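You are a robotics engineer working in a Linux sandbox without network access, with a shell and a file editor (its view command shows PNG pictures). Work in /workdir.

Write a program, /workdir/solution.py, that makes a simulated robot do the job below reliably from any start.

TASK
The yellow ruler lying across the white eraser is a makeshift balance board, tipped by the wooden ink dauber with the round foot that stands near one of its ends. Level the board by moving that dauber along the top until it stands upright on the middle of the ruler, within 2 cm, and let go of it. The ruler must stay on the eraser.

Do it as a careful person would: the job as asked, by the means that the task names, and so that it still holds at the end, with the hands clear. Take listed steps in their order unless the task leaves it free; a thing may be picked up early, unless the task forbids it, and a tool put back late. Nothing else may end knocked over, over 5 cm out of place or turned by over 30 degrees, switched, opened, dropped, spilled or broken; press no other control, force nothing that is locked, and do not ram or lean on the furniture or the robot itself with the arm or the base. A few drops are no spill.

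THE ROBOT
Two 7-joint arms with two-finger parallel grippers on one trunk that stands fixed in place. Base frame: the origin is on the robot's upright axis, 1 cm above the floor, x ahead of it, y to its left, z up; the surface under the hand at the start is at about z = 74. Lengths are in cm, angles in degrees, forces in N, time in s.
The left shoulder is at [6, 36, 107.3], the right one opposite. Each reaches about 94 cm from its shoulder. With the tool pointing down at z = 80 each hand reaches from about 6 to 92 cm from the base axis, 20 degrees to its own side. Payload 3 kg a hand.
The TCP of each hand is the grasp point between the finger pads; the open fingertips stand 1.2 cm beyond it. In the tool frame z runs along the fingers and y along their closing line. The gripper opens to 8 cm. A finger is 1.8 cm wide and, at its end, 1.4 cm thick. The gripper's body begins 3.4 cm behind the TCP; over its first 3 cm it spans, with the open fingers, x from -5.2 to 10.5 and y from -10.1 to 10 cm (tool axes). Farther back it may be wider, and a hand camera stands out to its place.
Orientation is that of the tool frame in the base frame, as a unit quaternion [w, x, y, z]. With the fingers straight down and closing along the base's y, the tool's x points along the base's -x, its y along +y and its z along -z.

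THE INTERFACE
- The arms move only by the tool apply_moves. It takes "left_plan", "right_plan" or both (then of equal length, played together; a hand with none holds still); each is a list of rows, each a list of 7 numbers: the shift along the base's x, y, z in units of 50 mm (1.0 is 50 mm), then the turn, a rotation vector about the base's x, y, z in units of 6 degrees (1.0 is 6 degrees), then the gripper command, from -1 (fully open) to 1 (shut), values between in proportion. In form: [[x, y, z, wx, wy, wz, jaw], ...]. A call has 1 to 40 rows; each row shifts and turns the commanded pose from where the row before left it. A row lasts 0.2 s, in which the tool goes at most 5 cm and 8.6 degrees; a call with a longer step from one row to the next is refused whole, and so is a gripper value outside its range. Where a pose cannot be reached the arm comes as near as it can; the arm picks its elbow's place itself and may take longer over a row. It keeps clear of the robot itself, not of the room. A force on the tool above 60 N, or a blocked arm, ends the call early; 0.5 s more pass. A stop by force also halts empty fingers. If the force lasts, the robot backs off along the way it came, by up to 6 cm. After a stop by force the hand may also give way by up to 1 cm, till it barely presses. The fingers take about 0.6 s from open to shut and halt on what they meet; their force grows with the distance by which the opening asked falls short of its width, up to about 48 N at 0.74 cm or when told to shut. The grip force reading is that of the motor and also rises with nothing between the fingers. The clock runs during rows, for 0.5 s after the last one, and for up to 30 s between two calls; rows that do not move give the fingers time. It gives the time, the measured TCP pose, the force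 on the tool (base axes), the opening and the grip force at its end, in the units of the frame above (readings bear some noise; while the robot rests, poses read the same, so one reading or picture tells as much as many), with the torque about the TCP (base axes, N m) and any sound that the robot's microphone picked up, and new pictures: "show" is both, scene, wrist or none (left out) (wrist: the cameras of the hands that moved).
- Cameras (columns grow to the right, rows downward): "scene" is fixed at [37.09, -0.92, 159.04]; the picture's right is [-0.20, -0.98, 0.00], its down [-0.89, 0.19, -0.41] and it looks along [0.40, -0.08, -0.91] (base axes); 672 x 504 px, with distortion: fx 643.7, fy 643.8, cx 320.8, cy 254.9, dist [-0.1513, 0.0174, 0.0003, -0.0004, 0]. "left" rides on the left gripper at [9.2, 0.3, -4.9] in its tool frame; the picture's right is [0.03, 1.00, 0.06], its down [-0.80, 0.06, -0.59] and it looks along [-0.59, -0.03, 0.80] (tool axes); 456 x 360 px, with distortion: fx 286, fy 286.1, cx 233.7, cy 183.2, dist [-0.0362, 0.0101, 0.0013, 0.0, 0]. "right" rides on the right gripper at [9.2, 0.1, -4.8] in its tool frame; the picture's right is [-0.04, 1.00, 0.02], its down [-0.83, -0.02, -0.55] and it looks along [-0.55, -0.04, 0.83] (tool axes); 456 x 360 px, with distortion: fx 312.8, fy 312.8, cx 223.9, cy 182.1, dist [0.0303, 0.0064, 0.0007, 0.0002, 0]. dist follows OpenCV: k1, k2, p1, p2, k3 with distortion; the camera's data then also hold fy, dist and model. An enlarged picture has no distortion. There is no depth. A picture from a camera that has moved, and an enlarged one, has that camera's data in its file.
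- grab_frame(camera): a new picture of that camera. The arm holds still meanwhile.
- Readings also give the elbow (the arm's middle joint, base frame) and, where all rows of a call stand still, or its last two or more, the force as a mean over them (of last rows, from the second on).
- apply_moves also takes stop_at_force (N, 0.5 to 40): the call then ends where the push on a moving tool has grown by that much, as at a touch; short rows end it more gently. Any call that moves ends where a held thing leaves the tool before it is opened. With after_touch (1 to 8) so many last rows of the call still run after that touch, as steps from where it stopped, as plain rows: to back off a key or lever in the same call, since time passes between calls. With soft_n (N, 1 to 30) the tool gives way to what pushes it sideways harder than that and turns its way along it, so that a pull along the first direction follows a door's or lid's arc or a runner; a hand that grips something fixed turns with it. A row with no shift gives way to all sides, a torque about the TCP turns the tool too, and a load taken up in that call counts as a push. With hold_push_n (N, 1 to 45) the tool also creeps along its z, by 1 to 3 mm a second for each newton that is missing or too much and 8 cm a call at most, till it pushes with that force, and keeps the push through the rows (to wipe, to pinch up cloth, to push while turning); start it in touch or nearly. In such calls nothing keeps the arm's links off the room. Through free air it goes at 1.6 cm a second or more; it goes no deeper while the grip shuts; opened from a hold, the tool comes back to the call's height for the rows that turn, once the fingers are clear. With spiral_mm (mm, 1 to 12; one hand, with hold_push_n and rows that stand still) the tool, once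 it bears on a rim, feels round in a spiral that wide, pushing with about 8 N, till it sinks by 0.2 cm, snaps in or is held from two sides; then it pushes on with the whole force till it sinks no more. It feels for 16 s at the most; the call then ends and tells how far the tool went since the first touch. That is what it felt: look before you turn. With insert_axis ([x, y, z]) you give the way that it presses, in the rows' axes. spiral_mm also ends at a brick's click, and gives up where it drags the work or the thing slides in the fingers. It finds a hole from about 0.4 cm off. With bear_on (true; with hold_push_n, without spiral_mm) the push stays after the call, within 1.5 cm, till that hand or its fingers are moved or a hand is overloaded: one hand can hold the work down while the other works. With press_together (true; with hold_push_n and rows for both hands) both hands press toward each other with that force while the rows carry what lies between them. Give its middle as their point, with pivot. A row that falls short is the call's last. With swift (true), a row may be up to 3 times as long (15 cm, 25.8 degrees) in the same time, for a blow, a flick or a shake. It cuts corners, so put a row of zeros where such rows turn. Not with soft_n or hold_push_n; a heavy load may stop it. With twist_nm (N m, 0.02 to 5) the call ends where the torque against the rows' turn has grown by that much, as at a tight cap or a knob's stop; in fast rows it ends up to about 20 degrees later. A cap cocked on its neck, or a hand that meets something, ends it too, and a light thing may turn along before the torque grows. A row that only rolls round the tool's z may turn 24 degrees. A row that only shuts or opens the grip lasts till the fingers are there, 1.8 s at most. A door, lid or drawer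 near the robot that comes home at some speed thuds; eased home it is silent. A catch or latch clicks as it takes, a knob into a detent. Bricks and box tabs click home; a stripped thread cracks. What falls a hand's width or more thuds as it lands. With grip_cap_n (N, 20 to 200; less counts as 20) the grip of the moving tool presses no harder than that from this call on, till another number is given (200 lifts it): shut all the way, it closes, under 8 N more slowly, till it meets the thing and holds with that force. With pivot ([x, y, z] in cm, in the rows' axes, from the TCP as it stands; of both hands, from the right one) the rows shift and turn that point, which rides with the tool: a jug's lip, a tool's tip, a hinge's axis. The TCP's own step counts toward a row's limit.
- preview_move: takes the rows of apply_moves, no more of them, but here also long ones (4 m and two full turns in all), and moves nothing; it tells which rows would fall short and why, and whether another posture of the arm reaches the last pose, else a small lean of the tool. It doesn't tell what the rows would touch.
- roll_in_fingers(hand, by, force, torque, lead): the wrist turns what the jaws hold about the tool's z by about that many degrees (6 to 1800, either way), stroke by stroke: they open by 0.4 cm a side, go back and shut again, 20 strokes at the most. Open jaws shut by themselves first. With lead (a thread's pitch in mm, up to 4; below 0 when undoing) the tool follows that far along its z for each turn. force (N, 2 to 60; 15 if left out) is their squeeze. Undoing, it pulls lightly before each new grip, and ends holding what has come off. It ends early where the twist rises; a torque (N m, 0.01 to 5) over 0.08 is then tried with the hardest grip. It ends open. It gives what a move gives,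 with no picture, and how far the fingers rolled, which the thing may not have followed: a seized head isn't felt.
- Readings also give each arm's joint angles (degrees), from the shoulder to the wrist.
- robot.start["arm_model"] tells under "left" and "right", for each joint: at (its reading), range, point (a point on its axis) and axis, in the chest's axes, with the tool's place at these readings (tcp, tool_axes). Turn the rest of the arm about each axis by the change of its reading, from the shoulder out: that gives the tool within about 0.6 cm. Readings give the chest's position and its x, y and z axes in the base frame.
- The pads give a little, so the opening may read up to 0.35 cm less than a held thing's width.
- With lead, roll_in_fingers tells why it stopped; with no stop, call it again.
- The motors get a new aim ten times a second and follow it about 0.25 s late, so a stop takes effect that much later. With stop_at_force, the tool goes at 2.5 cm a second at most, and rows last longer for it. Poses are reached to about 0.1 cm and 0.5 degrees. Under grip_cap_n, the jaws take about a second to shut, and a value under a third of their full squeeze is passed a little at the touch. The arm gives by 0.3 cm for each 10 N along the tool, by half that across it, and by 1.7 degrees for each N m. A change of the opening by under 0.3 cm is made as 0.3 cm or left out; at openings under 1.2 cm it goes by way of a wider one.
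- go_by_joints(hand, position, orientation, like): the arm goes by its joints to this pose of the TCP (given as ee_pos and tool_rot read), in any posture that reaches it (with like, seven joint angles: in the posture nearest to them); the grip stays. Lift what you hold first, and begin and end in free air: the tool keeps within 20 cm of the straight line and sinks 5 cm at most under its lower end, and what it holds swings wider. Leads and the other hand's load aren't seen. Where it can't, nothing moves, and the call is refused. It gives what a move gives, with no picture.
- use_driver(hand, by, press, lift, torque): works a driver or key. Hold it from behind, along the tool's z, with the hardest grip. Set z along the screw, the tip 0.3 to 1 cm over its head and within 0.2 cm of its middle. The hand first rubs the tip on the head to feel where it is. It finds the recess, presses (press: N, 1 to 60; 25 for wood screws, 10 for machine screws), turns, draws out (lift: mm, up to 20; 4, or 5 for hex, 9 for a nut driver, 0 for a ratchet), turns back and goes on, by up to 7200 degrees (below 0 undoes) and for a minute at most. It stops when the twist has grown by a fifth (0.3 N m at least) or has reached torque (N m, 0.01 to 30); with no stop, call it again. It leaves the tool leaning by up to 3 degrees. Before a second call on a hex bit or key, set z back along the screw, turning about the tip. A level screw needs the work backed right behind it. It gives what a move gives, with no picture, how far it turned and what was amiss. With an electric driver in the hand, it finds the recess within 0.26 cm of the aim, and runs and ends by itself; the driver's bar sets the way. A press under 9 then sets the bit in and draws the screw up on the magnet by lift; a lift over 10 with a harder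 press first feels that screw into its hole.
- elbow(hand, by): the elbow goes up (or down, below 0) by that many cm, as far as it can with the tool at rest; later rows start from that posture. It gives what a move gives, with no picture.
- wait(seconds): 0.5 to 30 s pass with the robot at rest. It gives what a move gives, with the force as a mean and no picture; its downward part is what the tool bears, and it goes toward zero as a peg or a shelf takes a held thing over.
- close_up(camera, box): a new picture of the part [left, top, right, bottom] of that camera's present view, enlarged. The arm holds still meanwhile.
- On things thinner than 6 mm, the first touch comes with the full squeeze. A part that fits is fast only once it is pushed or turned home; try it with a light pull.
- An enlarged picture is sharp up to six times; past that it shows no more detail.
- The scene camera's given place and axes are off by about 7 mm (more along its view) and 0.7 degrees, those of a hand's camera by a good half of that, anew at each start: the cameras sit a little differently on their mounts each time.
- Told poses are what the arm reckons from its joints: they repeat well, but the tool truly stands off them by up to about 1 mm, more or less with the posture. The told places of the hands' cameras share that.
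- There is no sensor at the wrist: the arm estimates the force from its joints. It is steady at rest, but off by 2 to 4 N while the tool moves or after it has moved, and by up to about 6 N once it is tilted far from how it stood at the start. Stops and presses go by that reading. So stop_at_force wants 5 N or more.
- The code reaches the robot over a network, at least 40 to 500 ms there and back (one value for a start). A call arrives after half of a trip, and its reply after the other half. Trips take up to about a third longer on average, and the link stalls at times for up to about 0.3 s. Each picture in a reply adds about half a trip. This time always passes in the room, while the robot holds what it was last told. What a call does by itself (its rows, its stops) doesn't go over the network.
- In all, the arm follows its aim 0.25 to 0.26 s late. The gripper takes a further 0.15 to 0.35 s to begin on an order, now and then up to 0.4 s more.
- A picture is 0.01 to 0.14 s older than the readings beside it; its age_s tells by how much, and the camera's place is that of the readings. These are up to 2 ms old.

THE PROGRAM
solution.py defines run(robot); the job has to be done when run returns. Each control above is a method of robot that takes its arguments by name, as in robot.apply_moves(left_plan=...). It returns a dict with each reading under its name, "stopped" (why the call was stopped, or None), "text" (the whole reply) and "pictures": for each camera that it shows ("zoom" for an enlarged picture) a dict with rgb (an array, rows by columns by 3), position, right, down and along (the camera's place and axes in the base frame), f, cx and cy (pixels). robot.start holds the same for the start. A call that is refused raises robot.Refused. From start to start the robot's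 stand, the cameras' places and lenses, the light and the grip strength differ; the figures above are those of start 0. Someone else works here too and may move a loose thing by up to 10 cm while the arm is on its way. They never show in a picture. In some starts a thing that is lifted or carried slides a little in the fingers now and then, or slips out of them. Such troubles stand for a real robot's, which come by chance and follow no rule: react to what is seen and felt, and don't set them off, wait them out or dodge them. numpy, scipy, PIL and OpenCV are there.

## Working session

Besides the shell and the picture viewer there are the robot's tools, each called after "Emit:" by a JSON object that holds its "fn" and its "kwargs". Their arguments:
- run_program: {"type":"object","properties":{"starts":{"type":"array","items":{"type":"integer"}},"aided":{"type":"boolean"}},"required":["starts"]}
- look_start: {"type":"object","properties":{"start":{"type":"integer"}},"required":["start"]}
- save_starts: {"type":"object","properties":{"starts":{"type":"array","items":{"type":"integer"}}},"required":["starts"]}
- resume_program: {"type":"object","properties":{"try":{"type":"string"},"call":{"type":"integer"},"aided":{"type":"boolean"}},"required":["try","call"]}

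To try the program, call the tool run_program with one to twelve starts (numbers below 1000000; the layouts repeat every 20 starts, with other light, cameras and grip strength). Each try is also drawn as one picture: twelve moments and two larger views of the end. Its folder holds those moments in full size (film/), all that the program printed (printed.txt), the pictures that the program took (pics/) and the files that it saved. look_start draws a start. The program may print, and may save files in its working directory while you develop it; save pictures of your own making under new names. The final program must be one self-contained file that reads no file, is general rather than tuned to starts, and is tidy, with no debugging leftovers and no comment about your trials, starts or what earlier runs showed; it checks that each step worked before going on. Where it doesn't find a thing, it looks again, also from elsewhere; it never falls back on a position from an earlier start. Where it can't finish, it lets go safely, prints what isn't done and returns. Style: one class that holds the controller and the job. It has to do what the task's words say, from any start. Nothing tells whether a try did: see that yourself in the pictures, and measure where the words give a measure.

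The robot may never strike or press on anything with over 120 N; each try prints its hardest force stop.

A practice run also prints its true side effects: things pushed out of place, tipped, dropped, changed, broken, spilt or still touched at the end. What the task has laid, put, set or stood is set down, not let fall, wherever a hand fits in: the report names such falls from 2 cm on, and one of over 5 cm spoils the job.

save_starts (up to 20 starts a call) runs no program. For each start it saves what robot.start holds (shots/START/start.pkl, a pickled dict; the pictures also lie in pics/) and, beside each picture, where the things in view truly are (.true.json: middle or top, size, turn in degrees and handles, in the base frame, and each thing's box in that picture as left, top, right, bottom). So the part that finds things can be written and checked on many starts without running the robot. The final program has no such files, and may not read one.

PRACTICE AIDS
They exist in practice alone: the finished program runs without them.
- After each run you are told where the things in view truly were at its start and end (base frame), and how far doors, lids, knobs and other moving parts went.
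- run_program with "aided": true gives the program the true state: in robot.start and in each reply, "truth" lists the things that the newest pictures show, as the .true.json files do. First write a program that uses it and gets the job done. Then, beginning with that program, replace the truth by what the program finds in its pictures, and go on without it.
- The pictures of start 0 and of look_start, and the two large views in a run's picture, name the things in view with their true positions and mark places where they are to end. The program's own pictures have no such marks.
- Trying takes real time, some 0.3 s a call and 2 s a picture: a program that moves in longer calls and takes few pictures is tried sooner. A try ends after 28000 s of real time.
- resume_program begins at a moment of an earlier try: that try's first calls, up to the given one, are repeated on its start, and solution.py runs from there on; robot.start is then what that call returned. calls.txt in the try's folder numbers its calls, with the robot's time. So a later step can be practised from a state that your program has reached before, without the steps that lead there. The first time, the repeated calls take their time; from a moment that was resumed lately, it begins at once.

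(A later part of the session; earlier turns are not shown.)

View /workdir/pics/m0.png

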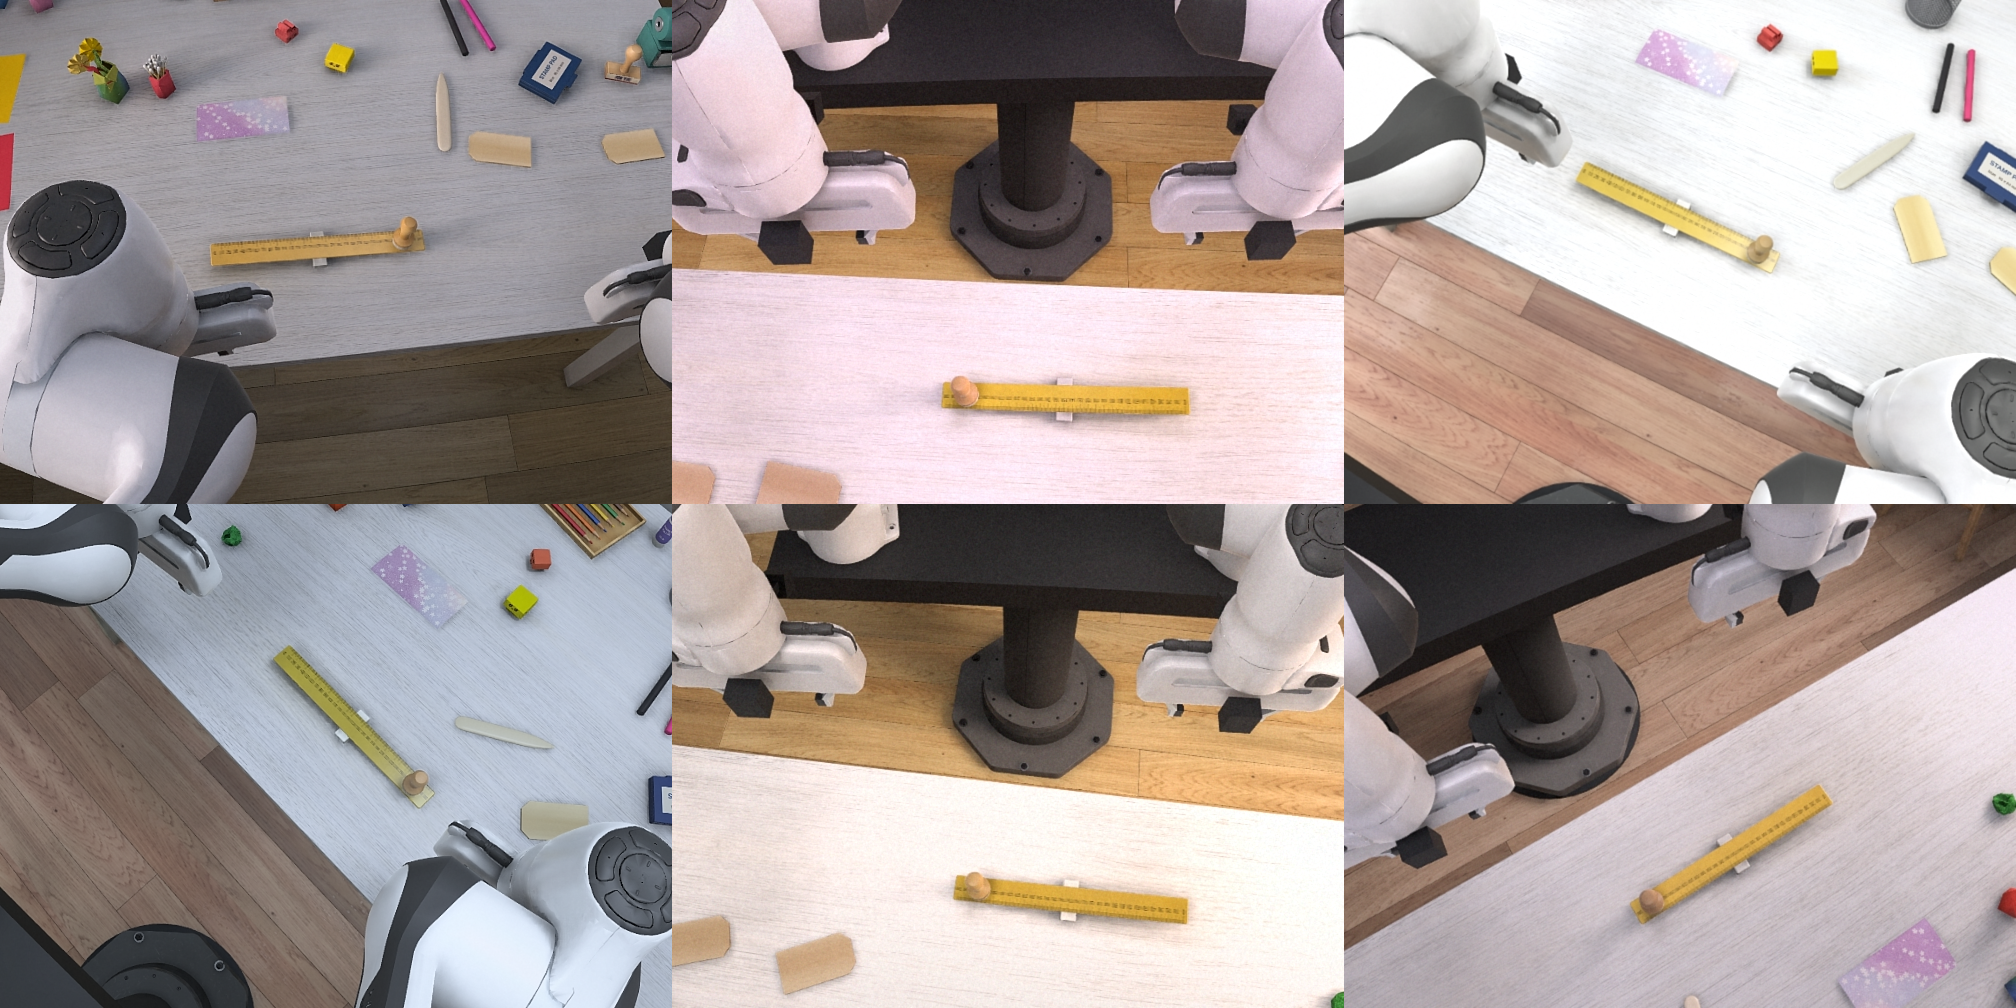

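```bash
cd /workdir && cat > crops.py <<'E'
import pickle,json,numpy as np,sys
from PIL import Image
S=[int(a) for a in sys.argv[1:]] or list(range(20))
W=Image.new('RGB',(400*5,300*4))
for i,s in enumerate(S):
    d=pickle.load(open(f'shots/{s}/start.pkl','rb'))
    W.paste(Image.fromarray(d['pictures']['scene']['rgb']).resize((400,300),Image.LANCZOS),(400*(i%5),300*(i//5)))
W.save('pics/all.png')
E
python3 crops.py
```

```text
(no output)
```

View /workdir/pics/all.png

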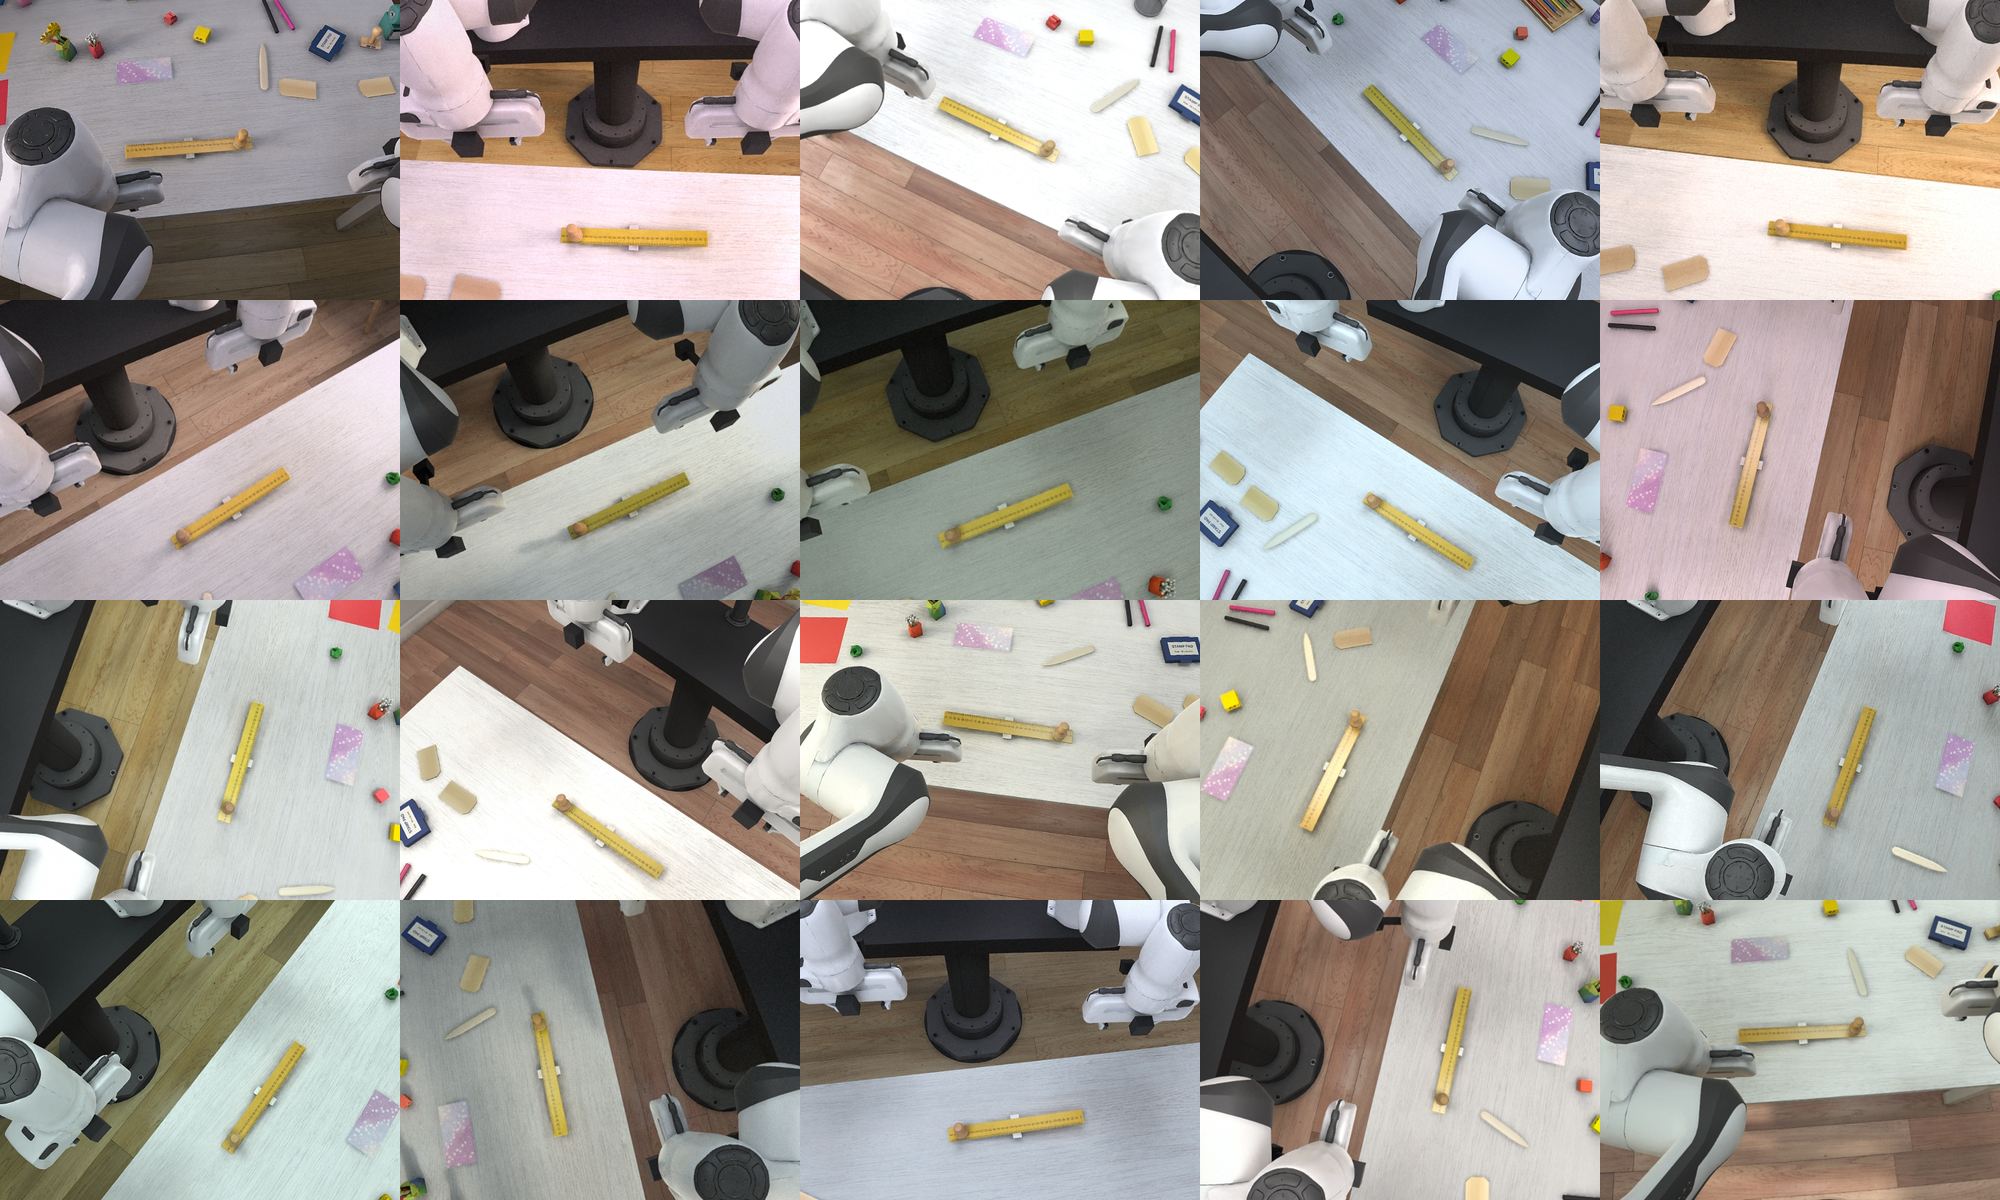

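```bash
cd /workdir && cat > solution.py <<'E'
import numpy as np, pickle
from scipy.spatial.transform import Rotation as Rot

def rot(q): return Rot.from_quat([q[1],q[2],q[3],q[0]])
class J:
    def __init__(s,robot):
        s.r=robot; s.st=robot.start; s.log=[('start',robot.start)]; s.jaw=-1; s.T={}
        s.note(robot.start)
    def note(s,o):
        for t in o.get('truth',[]) if isinstance(o.get('truth',[]),list) else o['truth']['things']: s.T[t['name']]=t
    def pose(s): return np.array(s.st[s.h+'_ee_pos']),rot(s.st[s.h+'_tool_rot'])
    def go(s,p,R,tag,step=4,show='wrist',**k):
        p0,R0=s.pose(); d=np.array(p)-p0; w=(R*R0.inv()).as_rotvec(degrees=True)
        n=int(max(1,np.ceil(np.linalg.norm(d)/step),np.ceil(np.linalg.norm(w)/7)))
        rows=[[*(d/n/5),*(w/n/6),s.jaw]]*n+[[0]*6+[s.jaw]]*2
        s.do(rows,tag,show,**k)
        print('   err',np.round(s.pose()[0]-p,2),np.round((R*s.pose()[1].inv()).as_rotvec(degrees=True),2))
    def do(s,rows,tag,show='wrist',**k):
        s.st=s.r.apply_moves(**{s.h+'_plan':[[float(x) for x in r] for r in rows]},show=show,**k)
        s.note(s.st); s.log.append((tag,s.st))
        print(tag,s.st['clock'],s.st['stopped'],[s.st[s.h+'_'+k] for k in ('ee_pos','ft_force','opening','grasp_force')])
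        for n in ('ink dauber','ruler','eraser'): print('     ',n,[s.T[n][k] for k in ('centre','yaw','tilt','foot_top_z')])
    def zoom(s,cam,P,half,tag):
        c=s.st['pictures'][cam]; v=np.array(P)-c['position']; z=v@c['along']
        u,w=c['cx']+c['f']*(v@c['right'])/z,c['cy']+c['f']*(v@c['down'])/z
        try:
            o=s.r.close_up(camera=cam,box=[int(u-half),int(w-half*.78),int(u+half),int(w+half*.78)]); s.log.append((tag,o))
            print(tag,o['text'],{k:(v if k!='rgb' else v.shape) for k,v in o['pictures']['zoom'].items()},list(o))
        except s.r.Refused as e: print('refused',e)
    def run(s):
        D=np.array(s.T['ink dauber']['centre']); M=np.array(s.T['ruler']['centre'])
        s.h='left' if D[1]+M[1]>0 else 'right'
        s.zoom('scene',M,130,'zscene')
        yaw=np.radians(s.T['ruler']['yaw']+180); u=np.array([np.cos(yaw),np.sin(yaw),0])
        R=Rot.from_matrix(np.c_[np.cross(u,[0,0,-1]),u,[0,0,-1]])
        s.go((D+M)/2+[-3,0,18],R,'high',show='both')
        D=np.array(s.T['ink dauber']['centre']); M=np.array(s.T['ruler']['centre'])
        s.go(M+[-3,0,18],R,'highM')
        s.go(D+[0,0,9],Rot.from_euler('z',40,degrees=True)*R,'yaw+')
        s.go(D+[0,0,9],Rot.from_euler('z',-40,degrees=True)*R,'yaw-')
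        s.go(D+[-8,0,9],Rot.from_euler('y',-30,degrees=True)*R,'side')
        s.zoom(s.h,D,90,'zside')
        s.go(D+[0,0,7],R,'above')
        D=np.array(s.T['ink dauber']['centre']); M=np.array(s.T['ruler']['centre'])
        ax=np.cross(u,[0,0,1]); Rt=Rot.from_rotvec(ax*np.radians(4.3)); n=Rt.apply([0,0,1])
        G=D+n*2.1
        s.go(G,Rt*R,'at',step=1.5)
        s.jaw=1
        s.do([[0]*6+[1]]*6,'shut',grip_cap_n=20)
        d=(M-D)@u
        foot=D-n*3.25
        top=s.T['eraser']['foot_top_z'][1]+0.3
        print('foot',foot,'top',top)
        up=np.array([0,0,5.35])
        f=foot.copy(); f[2]=top-0.45
        s.go(f+up,R,'raise',step=.3)
        for dd,dz in((8,-0.22),(4,0.05),(0,0.1),(0,0.0)):
            f=M-u*dd; f[2]=top+dz
            s.go(f+up,R,'slide%d'%dd,step=.5)
        s.jaw=-1
        s.do([[0]*6+[-0.1]]*4+[[0]*6+[-1]]*3,'open')
        s.go(f+up+[0,0,6],R,'up',step=2)
        s.go(M+[-3,0,18],R,'highM2',show='both')
def run(robot):
    j=J(robot)
    try: j.run()
    finally: pickle.dump(j.log,open('log.pkl','wb'))
E
```

```text
(no output)
```

Emit:
{"fn": "run_program", "kwargs": {"starts": [0], "aided": true}}

```text
start 0: the program ran to its end; ended at 41 s after 18 calls; force stops 0; side effects: none; picture: runs/002_start0/film.png
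truly, at the start (base frame, cm): ink dauber middle [73.2, -19.8, 77.8], turned -94.0 degrees; ruler middle [74.6, -7.3, 75.3], turned -96.0 degrees; eraser middle [74.6, -7.3, 74.6], turned -6.0 degrees; wooden plaque middle [85.7, -39.1, 74.2], turned -109.0 degrees; wooden plaque middle [81.8, -61.2, 74.2], turned -92.0 degrees
truly, at the end (base frame, cm): ink dauber middle [74.5, -7.2, 78.7], turned -94.0 degrees; ruler middle [74.6, -7.3, 75.3], turned -96.0 degrees; eraser middle [74.6, -7.3, 74.6], turned -6.0 degrees; lilac blossom paper middle [100.6, 0.0, 74.2], its own corners [[104.9, 7.1, 74.0], [103.4, -7.8, 74.0], [103.3, -7.8, 74.1], [104.9, 7.1, 74.1]], 51% lying open; bone folder middle [94.7, -32.4, 74.3], turned -15.0 degrees; wooden plaque middle [85.7, -39.1, 74.2], turned -109.0 degrees; yellow paper cube figure middle [108.0, -17.9, 75.3], turned -98.0 degrees; cotton swab middle [108.3, 12.4, 77.9], turned -123.0 degrees; cotton swab middle [108.8, 11.6, 78.0], turned -32.0 degrees; cotton swab middle [109.2, 11.3, 78.4], turned -7.0 degrees; cotton swab middle [108.6, 12.2, 77.9], turned -5.0 degrees; cotton swab middle [109.0, 12.1, 78.0], turned -92.0 degrees; cotton swab middle [109.5, 11.4, 77.9], turned -115.0 degrees
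truly, parts that move: ink pad lid turns from 0 (shut) to 120 (open) degrees: -0 at the start, -0 to -0 on the way, -0 at the end
 -94.0, 4, [74.4, 81.1]]
      ruler [[74.6, -7.3, 75.3], -96.0, 4, [74.0, 76.6]]
      eraser [[74.6, -7.3, 74.6], -6.0, 0, [74.0, 75.1]]
foot [ 73.22547159 -19.55765405  74.55914832] top 75.39999999999999
raise 24.1 None [[73.23, -19.51, 80.3], [1.5, -0.3, 0.1], 2.25, 18.6]
      ink dauber [[73.2, -19.4, 78.2], -94.0, 0, [74.9, 81.4]]
      ruler [[74.6, -7.3, 75.3], -96.0, 3, [74.4, 76.2]]
      eraser [[74.6, -7.3, 74.6], -6.0, 0, [74.0, 75.1]]
   err [0.   0.05 0.  ] [ 0.11 -0.01 -0.04]
slide8 27.1 None [[73.72, -15.28, 80.51], [0.5, -1.4, 0.0], 2.25, 18.4]
      ink dauber [[73.7, -15.2, 78.4], -94.0, 0, [75.1, 81.6]]
      ruler [[74.6, -7.3, 75.3], -96.0, 3, [74.5, 76.1]]
      eraser [[74.6, -7.3, 74.6], -6.0, 0, [74.0, 75.1]]
   err [-0.04 -0.02 -0.02] [ 0.11 -0.01 -0.04]
slide4 30.0 None [[74.2, -11.38, 80.84], [-0.5, -2.3, 1.0], 2.25, 18.5]
      ink dauber [[74.2, -11.3, 78.7], -94.0, 1, [75.4, 82.0]]
      ruler [[74.6, -7.3, 75.3], -96.0, 0, [75.1, 75.4]]
      eraser [[74.6, -7.3, 74.6], -6.0, 0, [74.0, 75.1]]
   err [ 0.02 -0.1   0.04] [-0.46  0.02 -0.04]
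slide0 32.9 None [[74.56, -7.33, 80.84], [1.3, -0.9, -0.3], 2.25, 17.9]
      ink dauber [[74.5, -7.3, 78.7], -94.0, 0, [75.4, 81.9]]
      ruler [[74.6, -7.3, 75.3], -96.0, 0, [75.1, 75.4]]
      eraser [[74.6, -7.3, 74.6], -6.0, 0, [74.0, 75.1]]
   err [-0.04 -0.03 -0.01] [ 0.11 -0.12 -0.04]
slide0 34.2 None [[74.58, -7.24, 80.77], [1.1, -0.3, 1.8], 2.25, 18.2]
      ink dauber [[74.5, -7.2, 78.6], -94.0, 0, [75.4, 81.9]]
      ruler [[74.6, -7.3, 75.2], -96.0, 0, [75.1, 75.4]]
      eraser [[74.6, -7.3, 74.6], -6.0, 0, [74.0, 75.1]]
   err [-0.02  0.06  0.02] [ 0.11 -0.01 -0.04]
open 37.3 None [[74.58, -7.24, 80.77], [0.8, -0.4, 0.8], 8.0, 0.0]
      ink dauber [[74.5, -7.2, 78.7], -94.0, 0, [75.4, 81.9]]
      ruler [[74.6, -7.3, 75.3], -96.0, 0, [75.1, 75.4]]
      eraser [[74.6, -7.3, 74.6], -6.0, 0, [74.0, 75.1]]
up 39.1 None [[74.61, -7.37, 86.72], [0.3, 0.0, 0.9], 8.0, 0.2]
      ink dauber [[74.5, -7.2, 78.7], -94.0, 0, [75.4, 81.9]]
      ruler [[74.6, -7.3, 75.3], -96.0, 0, [75.1, 75.4]]
      eraser [[74.6, -7.3, 74.6], -6.0, 0, [74.0, 75.1]]
   err [ 0.01 -0.07 -0.03] [ 0.11 -0.12 -0.04]
highM2 40.6 None [[71.59, -7.26, 93.28], [0.4, 1.5, 0.3], 8.0, 0.1]
      ink dauber [[74.5, -7.2, 78.7], -94.0, 0, [75.4, 81.9]]
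      ruler [[74.6, -7.3, 75.3], -96.0, 0, [75.1, 75.4]]
      eraser [[74.6, -7.3, 74.6], -6.0, 0, [74.0, 75.1]]
   err [-0.01  0.04 -0.02] [-0.21  0.36  0.42]
```

```bash
cd /workdir && ls runs/002_start0 runs/002_start0/pics; head -70 runs/002_start0/printed.txt | cut -c1-700; cat runs/002_start0/calls.txt | cut -c1-150
```

```text
runs/002_start0:
calls.txt
film
film.png
log.pkl
pics
printed.txt
solution.py

runs/002_start0/pics:
000_left.json
000_left.png
000_right.json
000_right.png
000_scene.json
000_scene.png
001_zoom.json
001_zoom.png
002_right.json
002_right.png
002_scene.json
002_scene.png
003_right.json
003_right.png
004_right.json
004_right.png
005_right.json
005_right.png
007_right.json
007_right.png
008_zoom.json
008_zoom.png
009_right.json
009_right.png
011_right.json
011_right.png
012_right.json
012_right.png
014_right.json
014_right.png
015_right.json
015_right.png
016_right.json
016_right.png
018_right.json
018_right.png
019_right.json
019_right.png
020_right.json
020_right.png
022_right.json
022_right.png
023_right.json
023_right.png
023_scene.json
023_scene.png
zscene 2.48 times; it has an f, cx and cy of its own {'position': array([ 37.09,  -0.92, 159.04]), 'right': array([-0.2044, -0.9789,  0.    ]), 'down': array([-0.8935,  0.1866, -0.4085]), 'along': array([ 0.3999, -0.0835, -0.9128]), 'f': 1593.2, 'cx': 363.2, 'cy': 262.6, 'age_s': 0.088, 'rgb': (506, 672, 3)} ['stopped', 'text', '2.48 times; it has an f, cx and cy of its own', 'truth', 'pictures']
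high 3.0 None [[70.93, -13.6, 94.52], [-0.2, 0.5, -1.4], 8.0, 0.0]
      ink dauber [[73.2, -19.8, 77.8], -94.0, 4, [74.4, 81.2]]
      ruler [[74.6, -7.3, 75.3], -96.0, 4, [74.0, 76.7]]
      eraser [[74.6, -7.3, 74.6], -6.0, 0, [74.0, 75.1]]
   err [ 0.03 -0.05 -0.03] [0.   0.   0.19]
highM 4.6 None [[71.58, -7.31, 93.25], [1.7, -0.3, 0.0], 8.0, 0.0]
      ink dauber [[73.2, -19.8, 77.8], -94.0, 4, [74.4, 81.2]]
      ruler [[74.6, -7.3, 75.3], -96.0, 4, [74.0, 76.7]]
      eraser [[74.6, -7.3, 74.6], -6.0, 0, [74.0, 75.1]]
   err [-0.02 -0.01 -0.05] [0.   0.   0.19]
yaw+ 7.0 None [[73.22, -19.8, 86.85], [0.6, 1.3, 0.9], 8.0, 0.0]
      ink dauber [[73.2, -19.8, 77.8], -94.0, 4, [74.4, 81.2]]
      ruler [[74.6, -7.3, 75.3], -96.0, 4, [74.0, 76.7]]
      eraser [[74.6, -7.3, 74.6], -6.0, 0, [74.0, 75.1]]
   err [0.02 0.   0.05] [ 0.   0.  -0.3]
yaw- 10.5 None [[73.21, -19.76, 86.85], [1.4, -0.3, 0.2], 8.0, 0.0]
      ink dauber [[73.2, -19.8, 77.8], -94.0, 4, [74.4, 81.2]]
      ruler [[74.6, -7.3, 75.3], -96.0, 4, [74.0, 76.7]]
      eraser [[74.6, -7.3, 74.6], -6.0, 0, [74.0, 75.1]]
   err [0.01 0.04 0.05] [-0.02  0.26 -0.31]
side 13.2 None [[65.2, -19.74, 86.73], [2.4, -0.3, 0.0], 8.0, 0.1]
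      ink dauber [[73.2, -19.8, 77.8], -94.0, 4, [74.4, 81.2]]
      ruler [[74.6, -7.3, 75.3], -96.0, 4, [74.0, 76.7]]
      eraser [[74.6, -7.3, 74.6], -6.0, 0, [74.0, 75.1]]
   err [ 0.    0.06 -0.07] [-0.14 -0.29  0.25]
zside 2.54 times; it has an f, cx and cy of its own {'position': array([ 54.87, -18.56,  86.26]), 'right': array([0.1386, 0.9885, 0.0607]), 'down': array([ 0.4438, -0.1167,  0.8885]), 'along': array([ 0.8853, -0.0963, -0.4549]), 'f': 794.7, 'cx': 197.5, 'cy': 150.9, 'age_s': 0.093, 'rgb': (360, 456, 3)} ['stopped', 'text', '2.54 times; it has an f, cx and cy of its own', 'truth', 'pictures']
above 15.6 None [[73.17, -19.84, 84.81], [-0.3, -0.9, 0.3], 8.0, 0.1]
      ink dauber [[73.2, -19.8, 77.8], -94.0, 4, [74.4, 81.2]]
      ruler [[74.6, -7.3, 75.3], -96.0, 4, [74.0, 76.7]]
      eraser [[74.6, -7.3, 74.6], -6.0, 0, [74.0, 75.1]]
   err [-0.03 -0.04  0.01] [-0.11  0.12  0.19]
at 17.5 None [[73.22, -19.96, 79.91], [0.1, 0.7, 2.0], 8.0, 0.0]
      ink dauber [[73.2, -19.8, 77.8], -94.0, 4, [74.4, 81.2]]
      ruler [[74.6, -7.3, 75.3], -96.0, 4, [74.0, 76.7]]
      eraser [[74.6, -7.3, 74.6], -6.0, 0, [74.0, 75.1]]
   err [ 0.04 -0.    0.02] [ 0.28 -0.   -0.26]
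shut 22.6 None [[73.21, -19.96, 79.91], [-0.1, 0.6, 2.0], 2.25, 17.3]
      ink dauber [[73.2, -19.7, 77.8], -94.0, 4, [74.4, 81.1]]
      ruler [[74.6, -7.3, 75.3], -96.0, 4, [74.0, 76.6]]
      eraser [[74.6, -7.3, 74.6], -6.0, 0, [74.0, 75.1]]
foot [ 73.22547159 -19.55765405  74.55914832] top 75.39999999999999
raise 24.1 None [[73.23, -19.51, 80.3], [1.5, -0.3, 0.1], 2.25, 18.6]
      ink dauber [[73.2, -19.4, 78.2], -94.0, 0, [74.9, 81.4]]
      ruler [[74.6, -7.3, 75.3], -96.0, 3, [74.4, 76.2]]
      eraser [[74.6, -7.3, 74.6], -6.0, 0, [74.0, 75.1]]
   err [0.   0.05 0.  ] [ 0.11 -0.01 -0.04]
slide8 27.1 None [[73.72, -15.28, 80.51], [0.5, -1.4, 0.0], 2.25, 18.4]
      ink dauber [[73.7, -15.2, 78.4], -94.0, 0, [75.1, 81.6]]
      ruler [[74.6, -7.3, 75.3], -96.0, 3, [74.5, 76.1]]
      eraser [[74.6, -7.3, 74.6], -6.0, 0, [74.0, 75.1]]
   err [-0.04 -0.02 -0.02] [ 0.11 -0.01 -0.04]
slide4 30.0 None [[74.2, -11.38, 80.84], [-0.5, -2.3, 1.0], 2.25, 18.5]
      ink dauber [[74.2, -11.3, 78.7], -94.0, 1, [75.4, 82.0]]
      ruler [[74.6, -7.3, 75.3], -96.0, 0, [75.1, 75.4]]
      eraser [[74.6, -7.3, 74.6], -6.0, 0, [74.0, 75.1]]
   err [ 0.02 -0.1   0.04] [-0.46  0.02 -0.04]
slide0 32.9 None [[74.56, -7.33, 80.84], [1.3, -0.9, -0.3], 2.25, 17.9]
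      ink dauber [[74.5, -7.3, 78.7], -94.0, 0, [75.4, 81.9]]
      ruler [[74.6, -7.3, 75.3], -96.0, 0, [75.1, 75.4]]
      eraser [[74.6, -7.3, 74.6], -6.0, 0, [74.0, 75.1]]
   err [-0.04 -0.03 -0.01] [ 0.11 -0.12 -0.04]
slide0 34.2 None [[74.58, -7.24, 80.77], [1.1, -0.3, 1.8], 2.25, 18.2]
      ink dauber [[74.5, -7.2, 78.6], -94.0, 0, [75.4, 81.9]]
      ruler [[74.6, -7.3, 75.2], -96.0, 0, [75.1, 75.4]]
      eraser [[74.6, -7.3, 74.6], -6.0, 0, [74.0, 75.1]]
   err [-0.02  0.06  0.02] [ 0.11 -0.01 -0.04]
open 37.3 None [[74.58, -7.24, 80.77], [0.8, -0.4, 0.8], 8.0, 0.0]
      ink dauber [[74.5, -7.2, 78.7], -94.0, 0, [75.4, 81.9]]
      ruler [[74.6, -7.3, 75.3], -96.0, 0, [75.1, 75.4]]
1 0.1 s close_up
2 3.0 s apply_moves
3 4.6 s apply_moves
4 7.0 s apply_moves
5 10.5 s apply_moves
6 13.2 s apply_moves
7 13.4 s close_up
8 15.6 s apply_moves
9 17.5 s apply_moves
10 22.6 s apply_moves
11 24.1 s apply_moves
12 27.1 s apply_moves
13 30.0 s apply_moves
14 32.9 s apply_moves
15 34.2 s apply_moves
16 37.3 s apply_moves
17 39.1 s apply_moves
18 40.6 s apply_moves
```

View /workdir/runs/002_start0/film.png

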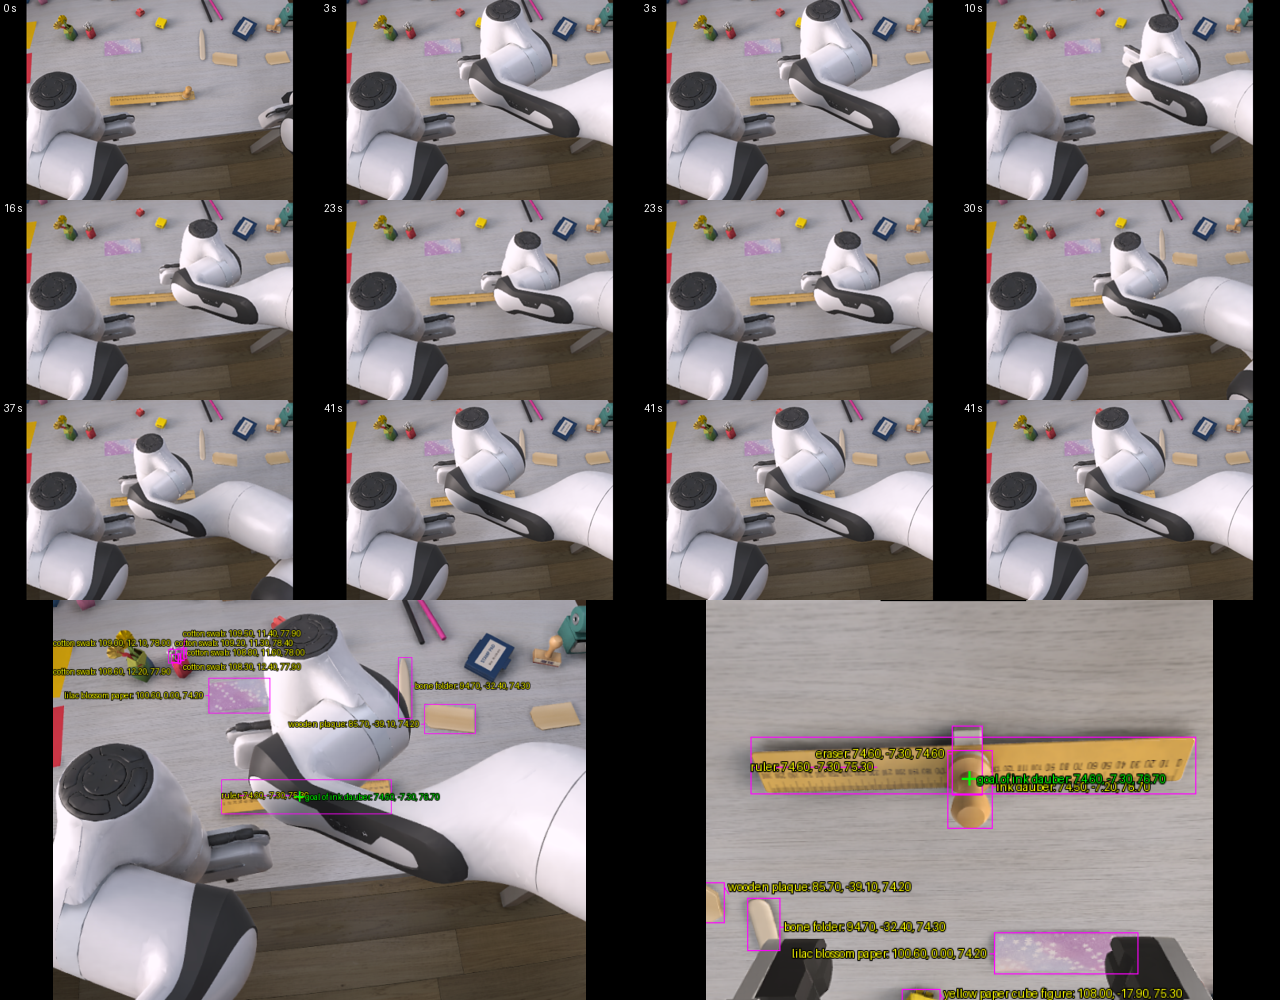

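```bash
cd /workdir && python3 -c "
import pickle
from PIL import Image, ImageDraw
L=pickle.load(open('runs/002_start0/log.pkl','rb'))
L=[(t,o['pictures'].get('right') or o['pictures'].get('zoom')) for t,o in L if t in ('high','highM','yaw+','yaw-','side','zside','above','at','shut','slide8','slide4','open')]
W=Image.new('RGB',(456*4,360*3))
for i,(t,p) in enumerate(L):
    im=Image.fromarray(p['rgb']).rotate(180); ImageDraw.Draw(im).text((200,5),t,fill=(255,0,0)); W.paste(im,(456*(i%4),360*(i//4)))
W.save('pics/w.png')
Image.fromarray(dict(L)['zside']['rgb']).rotate(180).resize((456*2,720),Image.LANCZOS).save('pics/z.png')
"
```

```text
(no output)
```

View /workdir/pics/w.png

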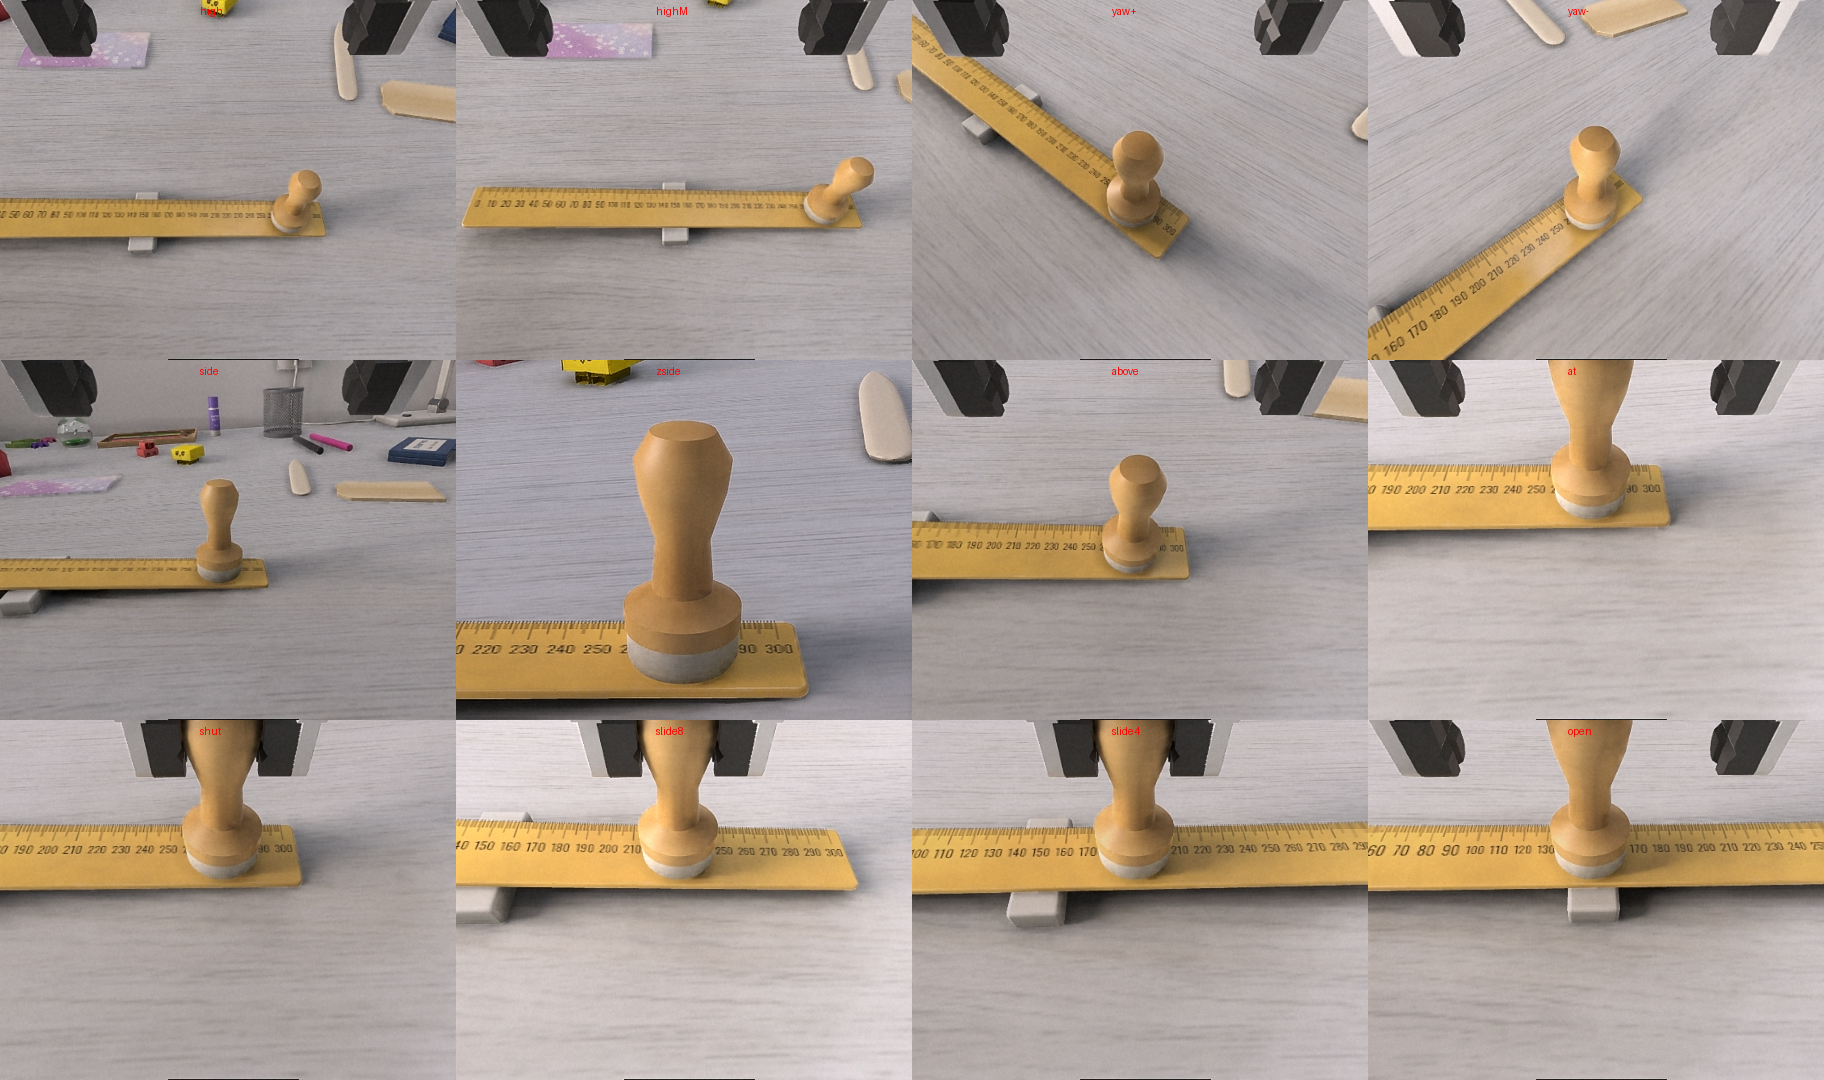

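View /workdir/pics/z.png

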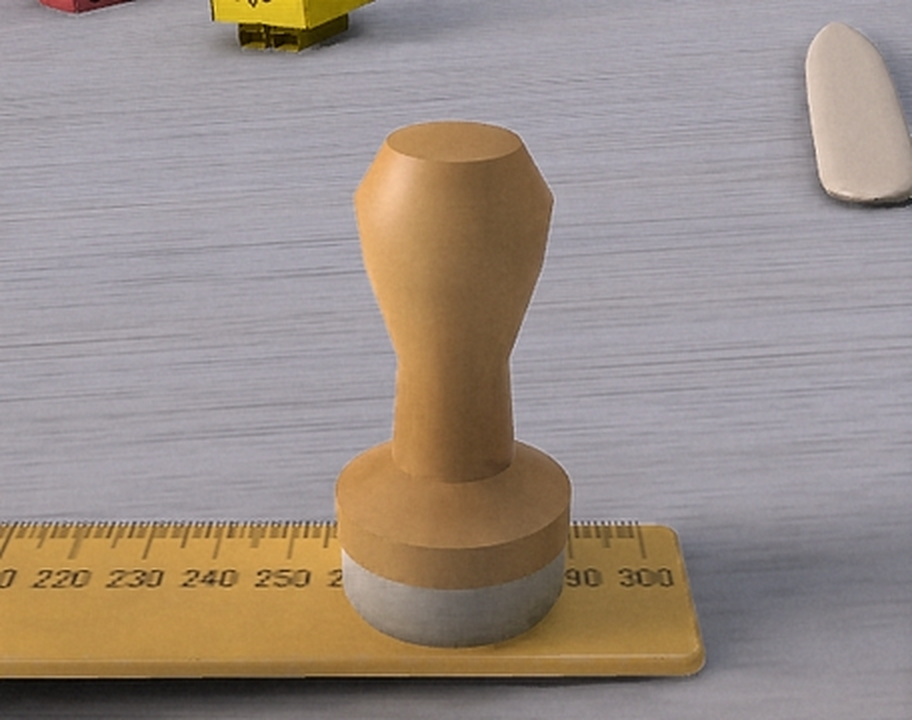

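```bash
cd /workdir && python3 - <<'E'
s=open('solution.py').read()
a=s.index("    def run(s):"); b=s.index("def run(robot):")
new='''    def aim(s,P,R,dist,tag,**k):
        s.go(P-R.apply(s.cpos+dist*s.calong),R,tag,**k)
    def run(s):
        D=np.array(s.T['ink dauber']['centre']); M=np.array(s.T['ruler']['centre'])
        s.zoom('scene',M,150,'zscene')
        h='left' if D[1]+M[1]>0 else 'right'
        s.h=h; p,R=s.pose(); c=s.st['pictures'][h]; s.cpos=R.inv().apply(c['position']-p); s.calong=R.inv().apply(c['along'])
        press=[0.1,-0.1,-0.2,0.0][int(round(p[0]*100))%4]; print('PRESS',press)
        s.h='left' if h=='right' else 'right'
        p,R=s.pose(); s.go([50,42 if s.h=='left' else -42,100],R,'idle',show='none')
        s.h=h
        yaw=np.radians(s.T['ruler']['yaw']+180); u=np.array([np.cos(yaw),np.sin(yaw),0])
        R0=Rot.from_matrix(np.c_[np.cross(u,[0,0,-1]),u,[0,0,-1]])
        R=Rot.from_rotvec(u*np.radians(-12))*R0
        s.aim(M,R0,31,'over')
        D=np.array(s.T['ink dauber']['centre']); M=np.array(s.T['ruler']['centre'])
        s.aim(D+u*2,Rot.from_euler('z',30,degrees=True)*R,20,'yaw+')
        s.aim(D+u*2,Rot.from_euler('z',-30,degrees=True)*R,20,'yaw-')
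        ax=np.cross(u,[0,0,1]); Rt=Rot.from_rotvec(ax*np.radians(4.3)); n=Rt.apply([0,0,1])
        G=D+n*2.1
        s.go(G-(Rt*R).apply([0,0,4]),Rt*R,'above')
        D=np.array(s.T['ink dauber']['centre']); M=np.array(s.T['ruler']['centre']);G=D+n*2.1
        s.go(G,Rt*R,'at',step=1.5)
        s.jaw=1
        s.do([[0]*6+[1]]*3,'shut',grip_cap_n=20)
        foot=D-n*3.25
        top=s.T['eraser']['foot_top_z'][1]+0.3
        up=np.array([0,0,5.35])
        s.go(G+[0,0,.25],Rt*R,'raise',step=.3,show='none')
        for dd,dz in((8,-0.2),(3.5,0.0),(2.5,press),(0,press)):
            f=M-u*dd; f[2]=top+dz
            s.go(f+up,R,'slide%d'%dd,step=.5,show='none' if dd==2.5 else 'wrist')
        f[2]=top-0.3
        s.go(f+up,R,'down',step=.1,stop_at_force=5)
        s.jaw=-1
        s.do([[0]*6+[0.1]]*2+[[0]*6+[-1]]*1,'open')
        s.go(f+up-R.apply([0,0,5]),R,'up',step=2)
        s.aim(M,R0,31,'over2')
'''
open('solution.py','w').write(s[:a]+new+s[b:])
E
cp solution.py explore.py
```

```text
(no output)
```

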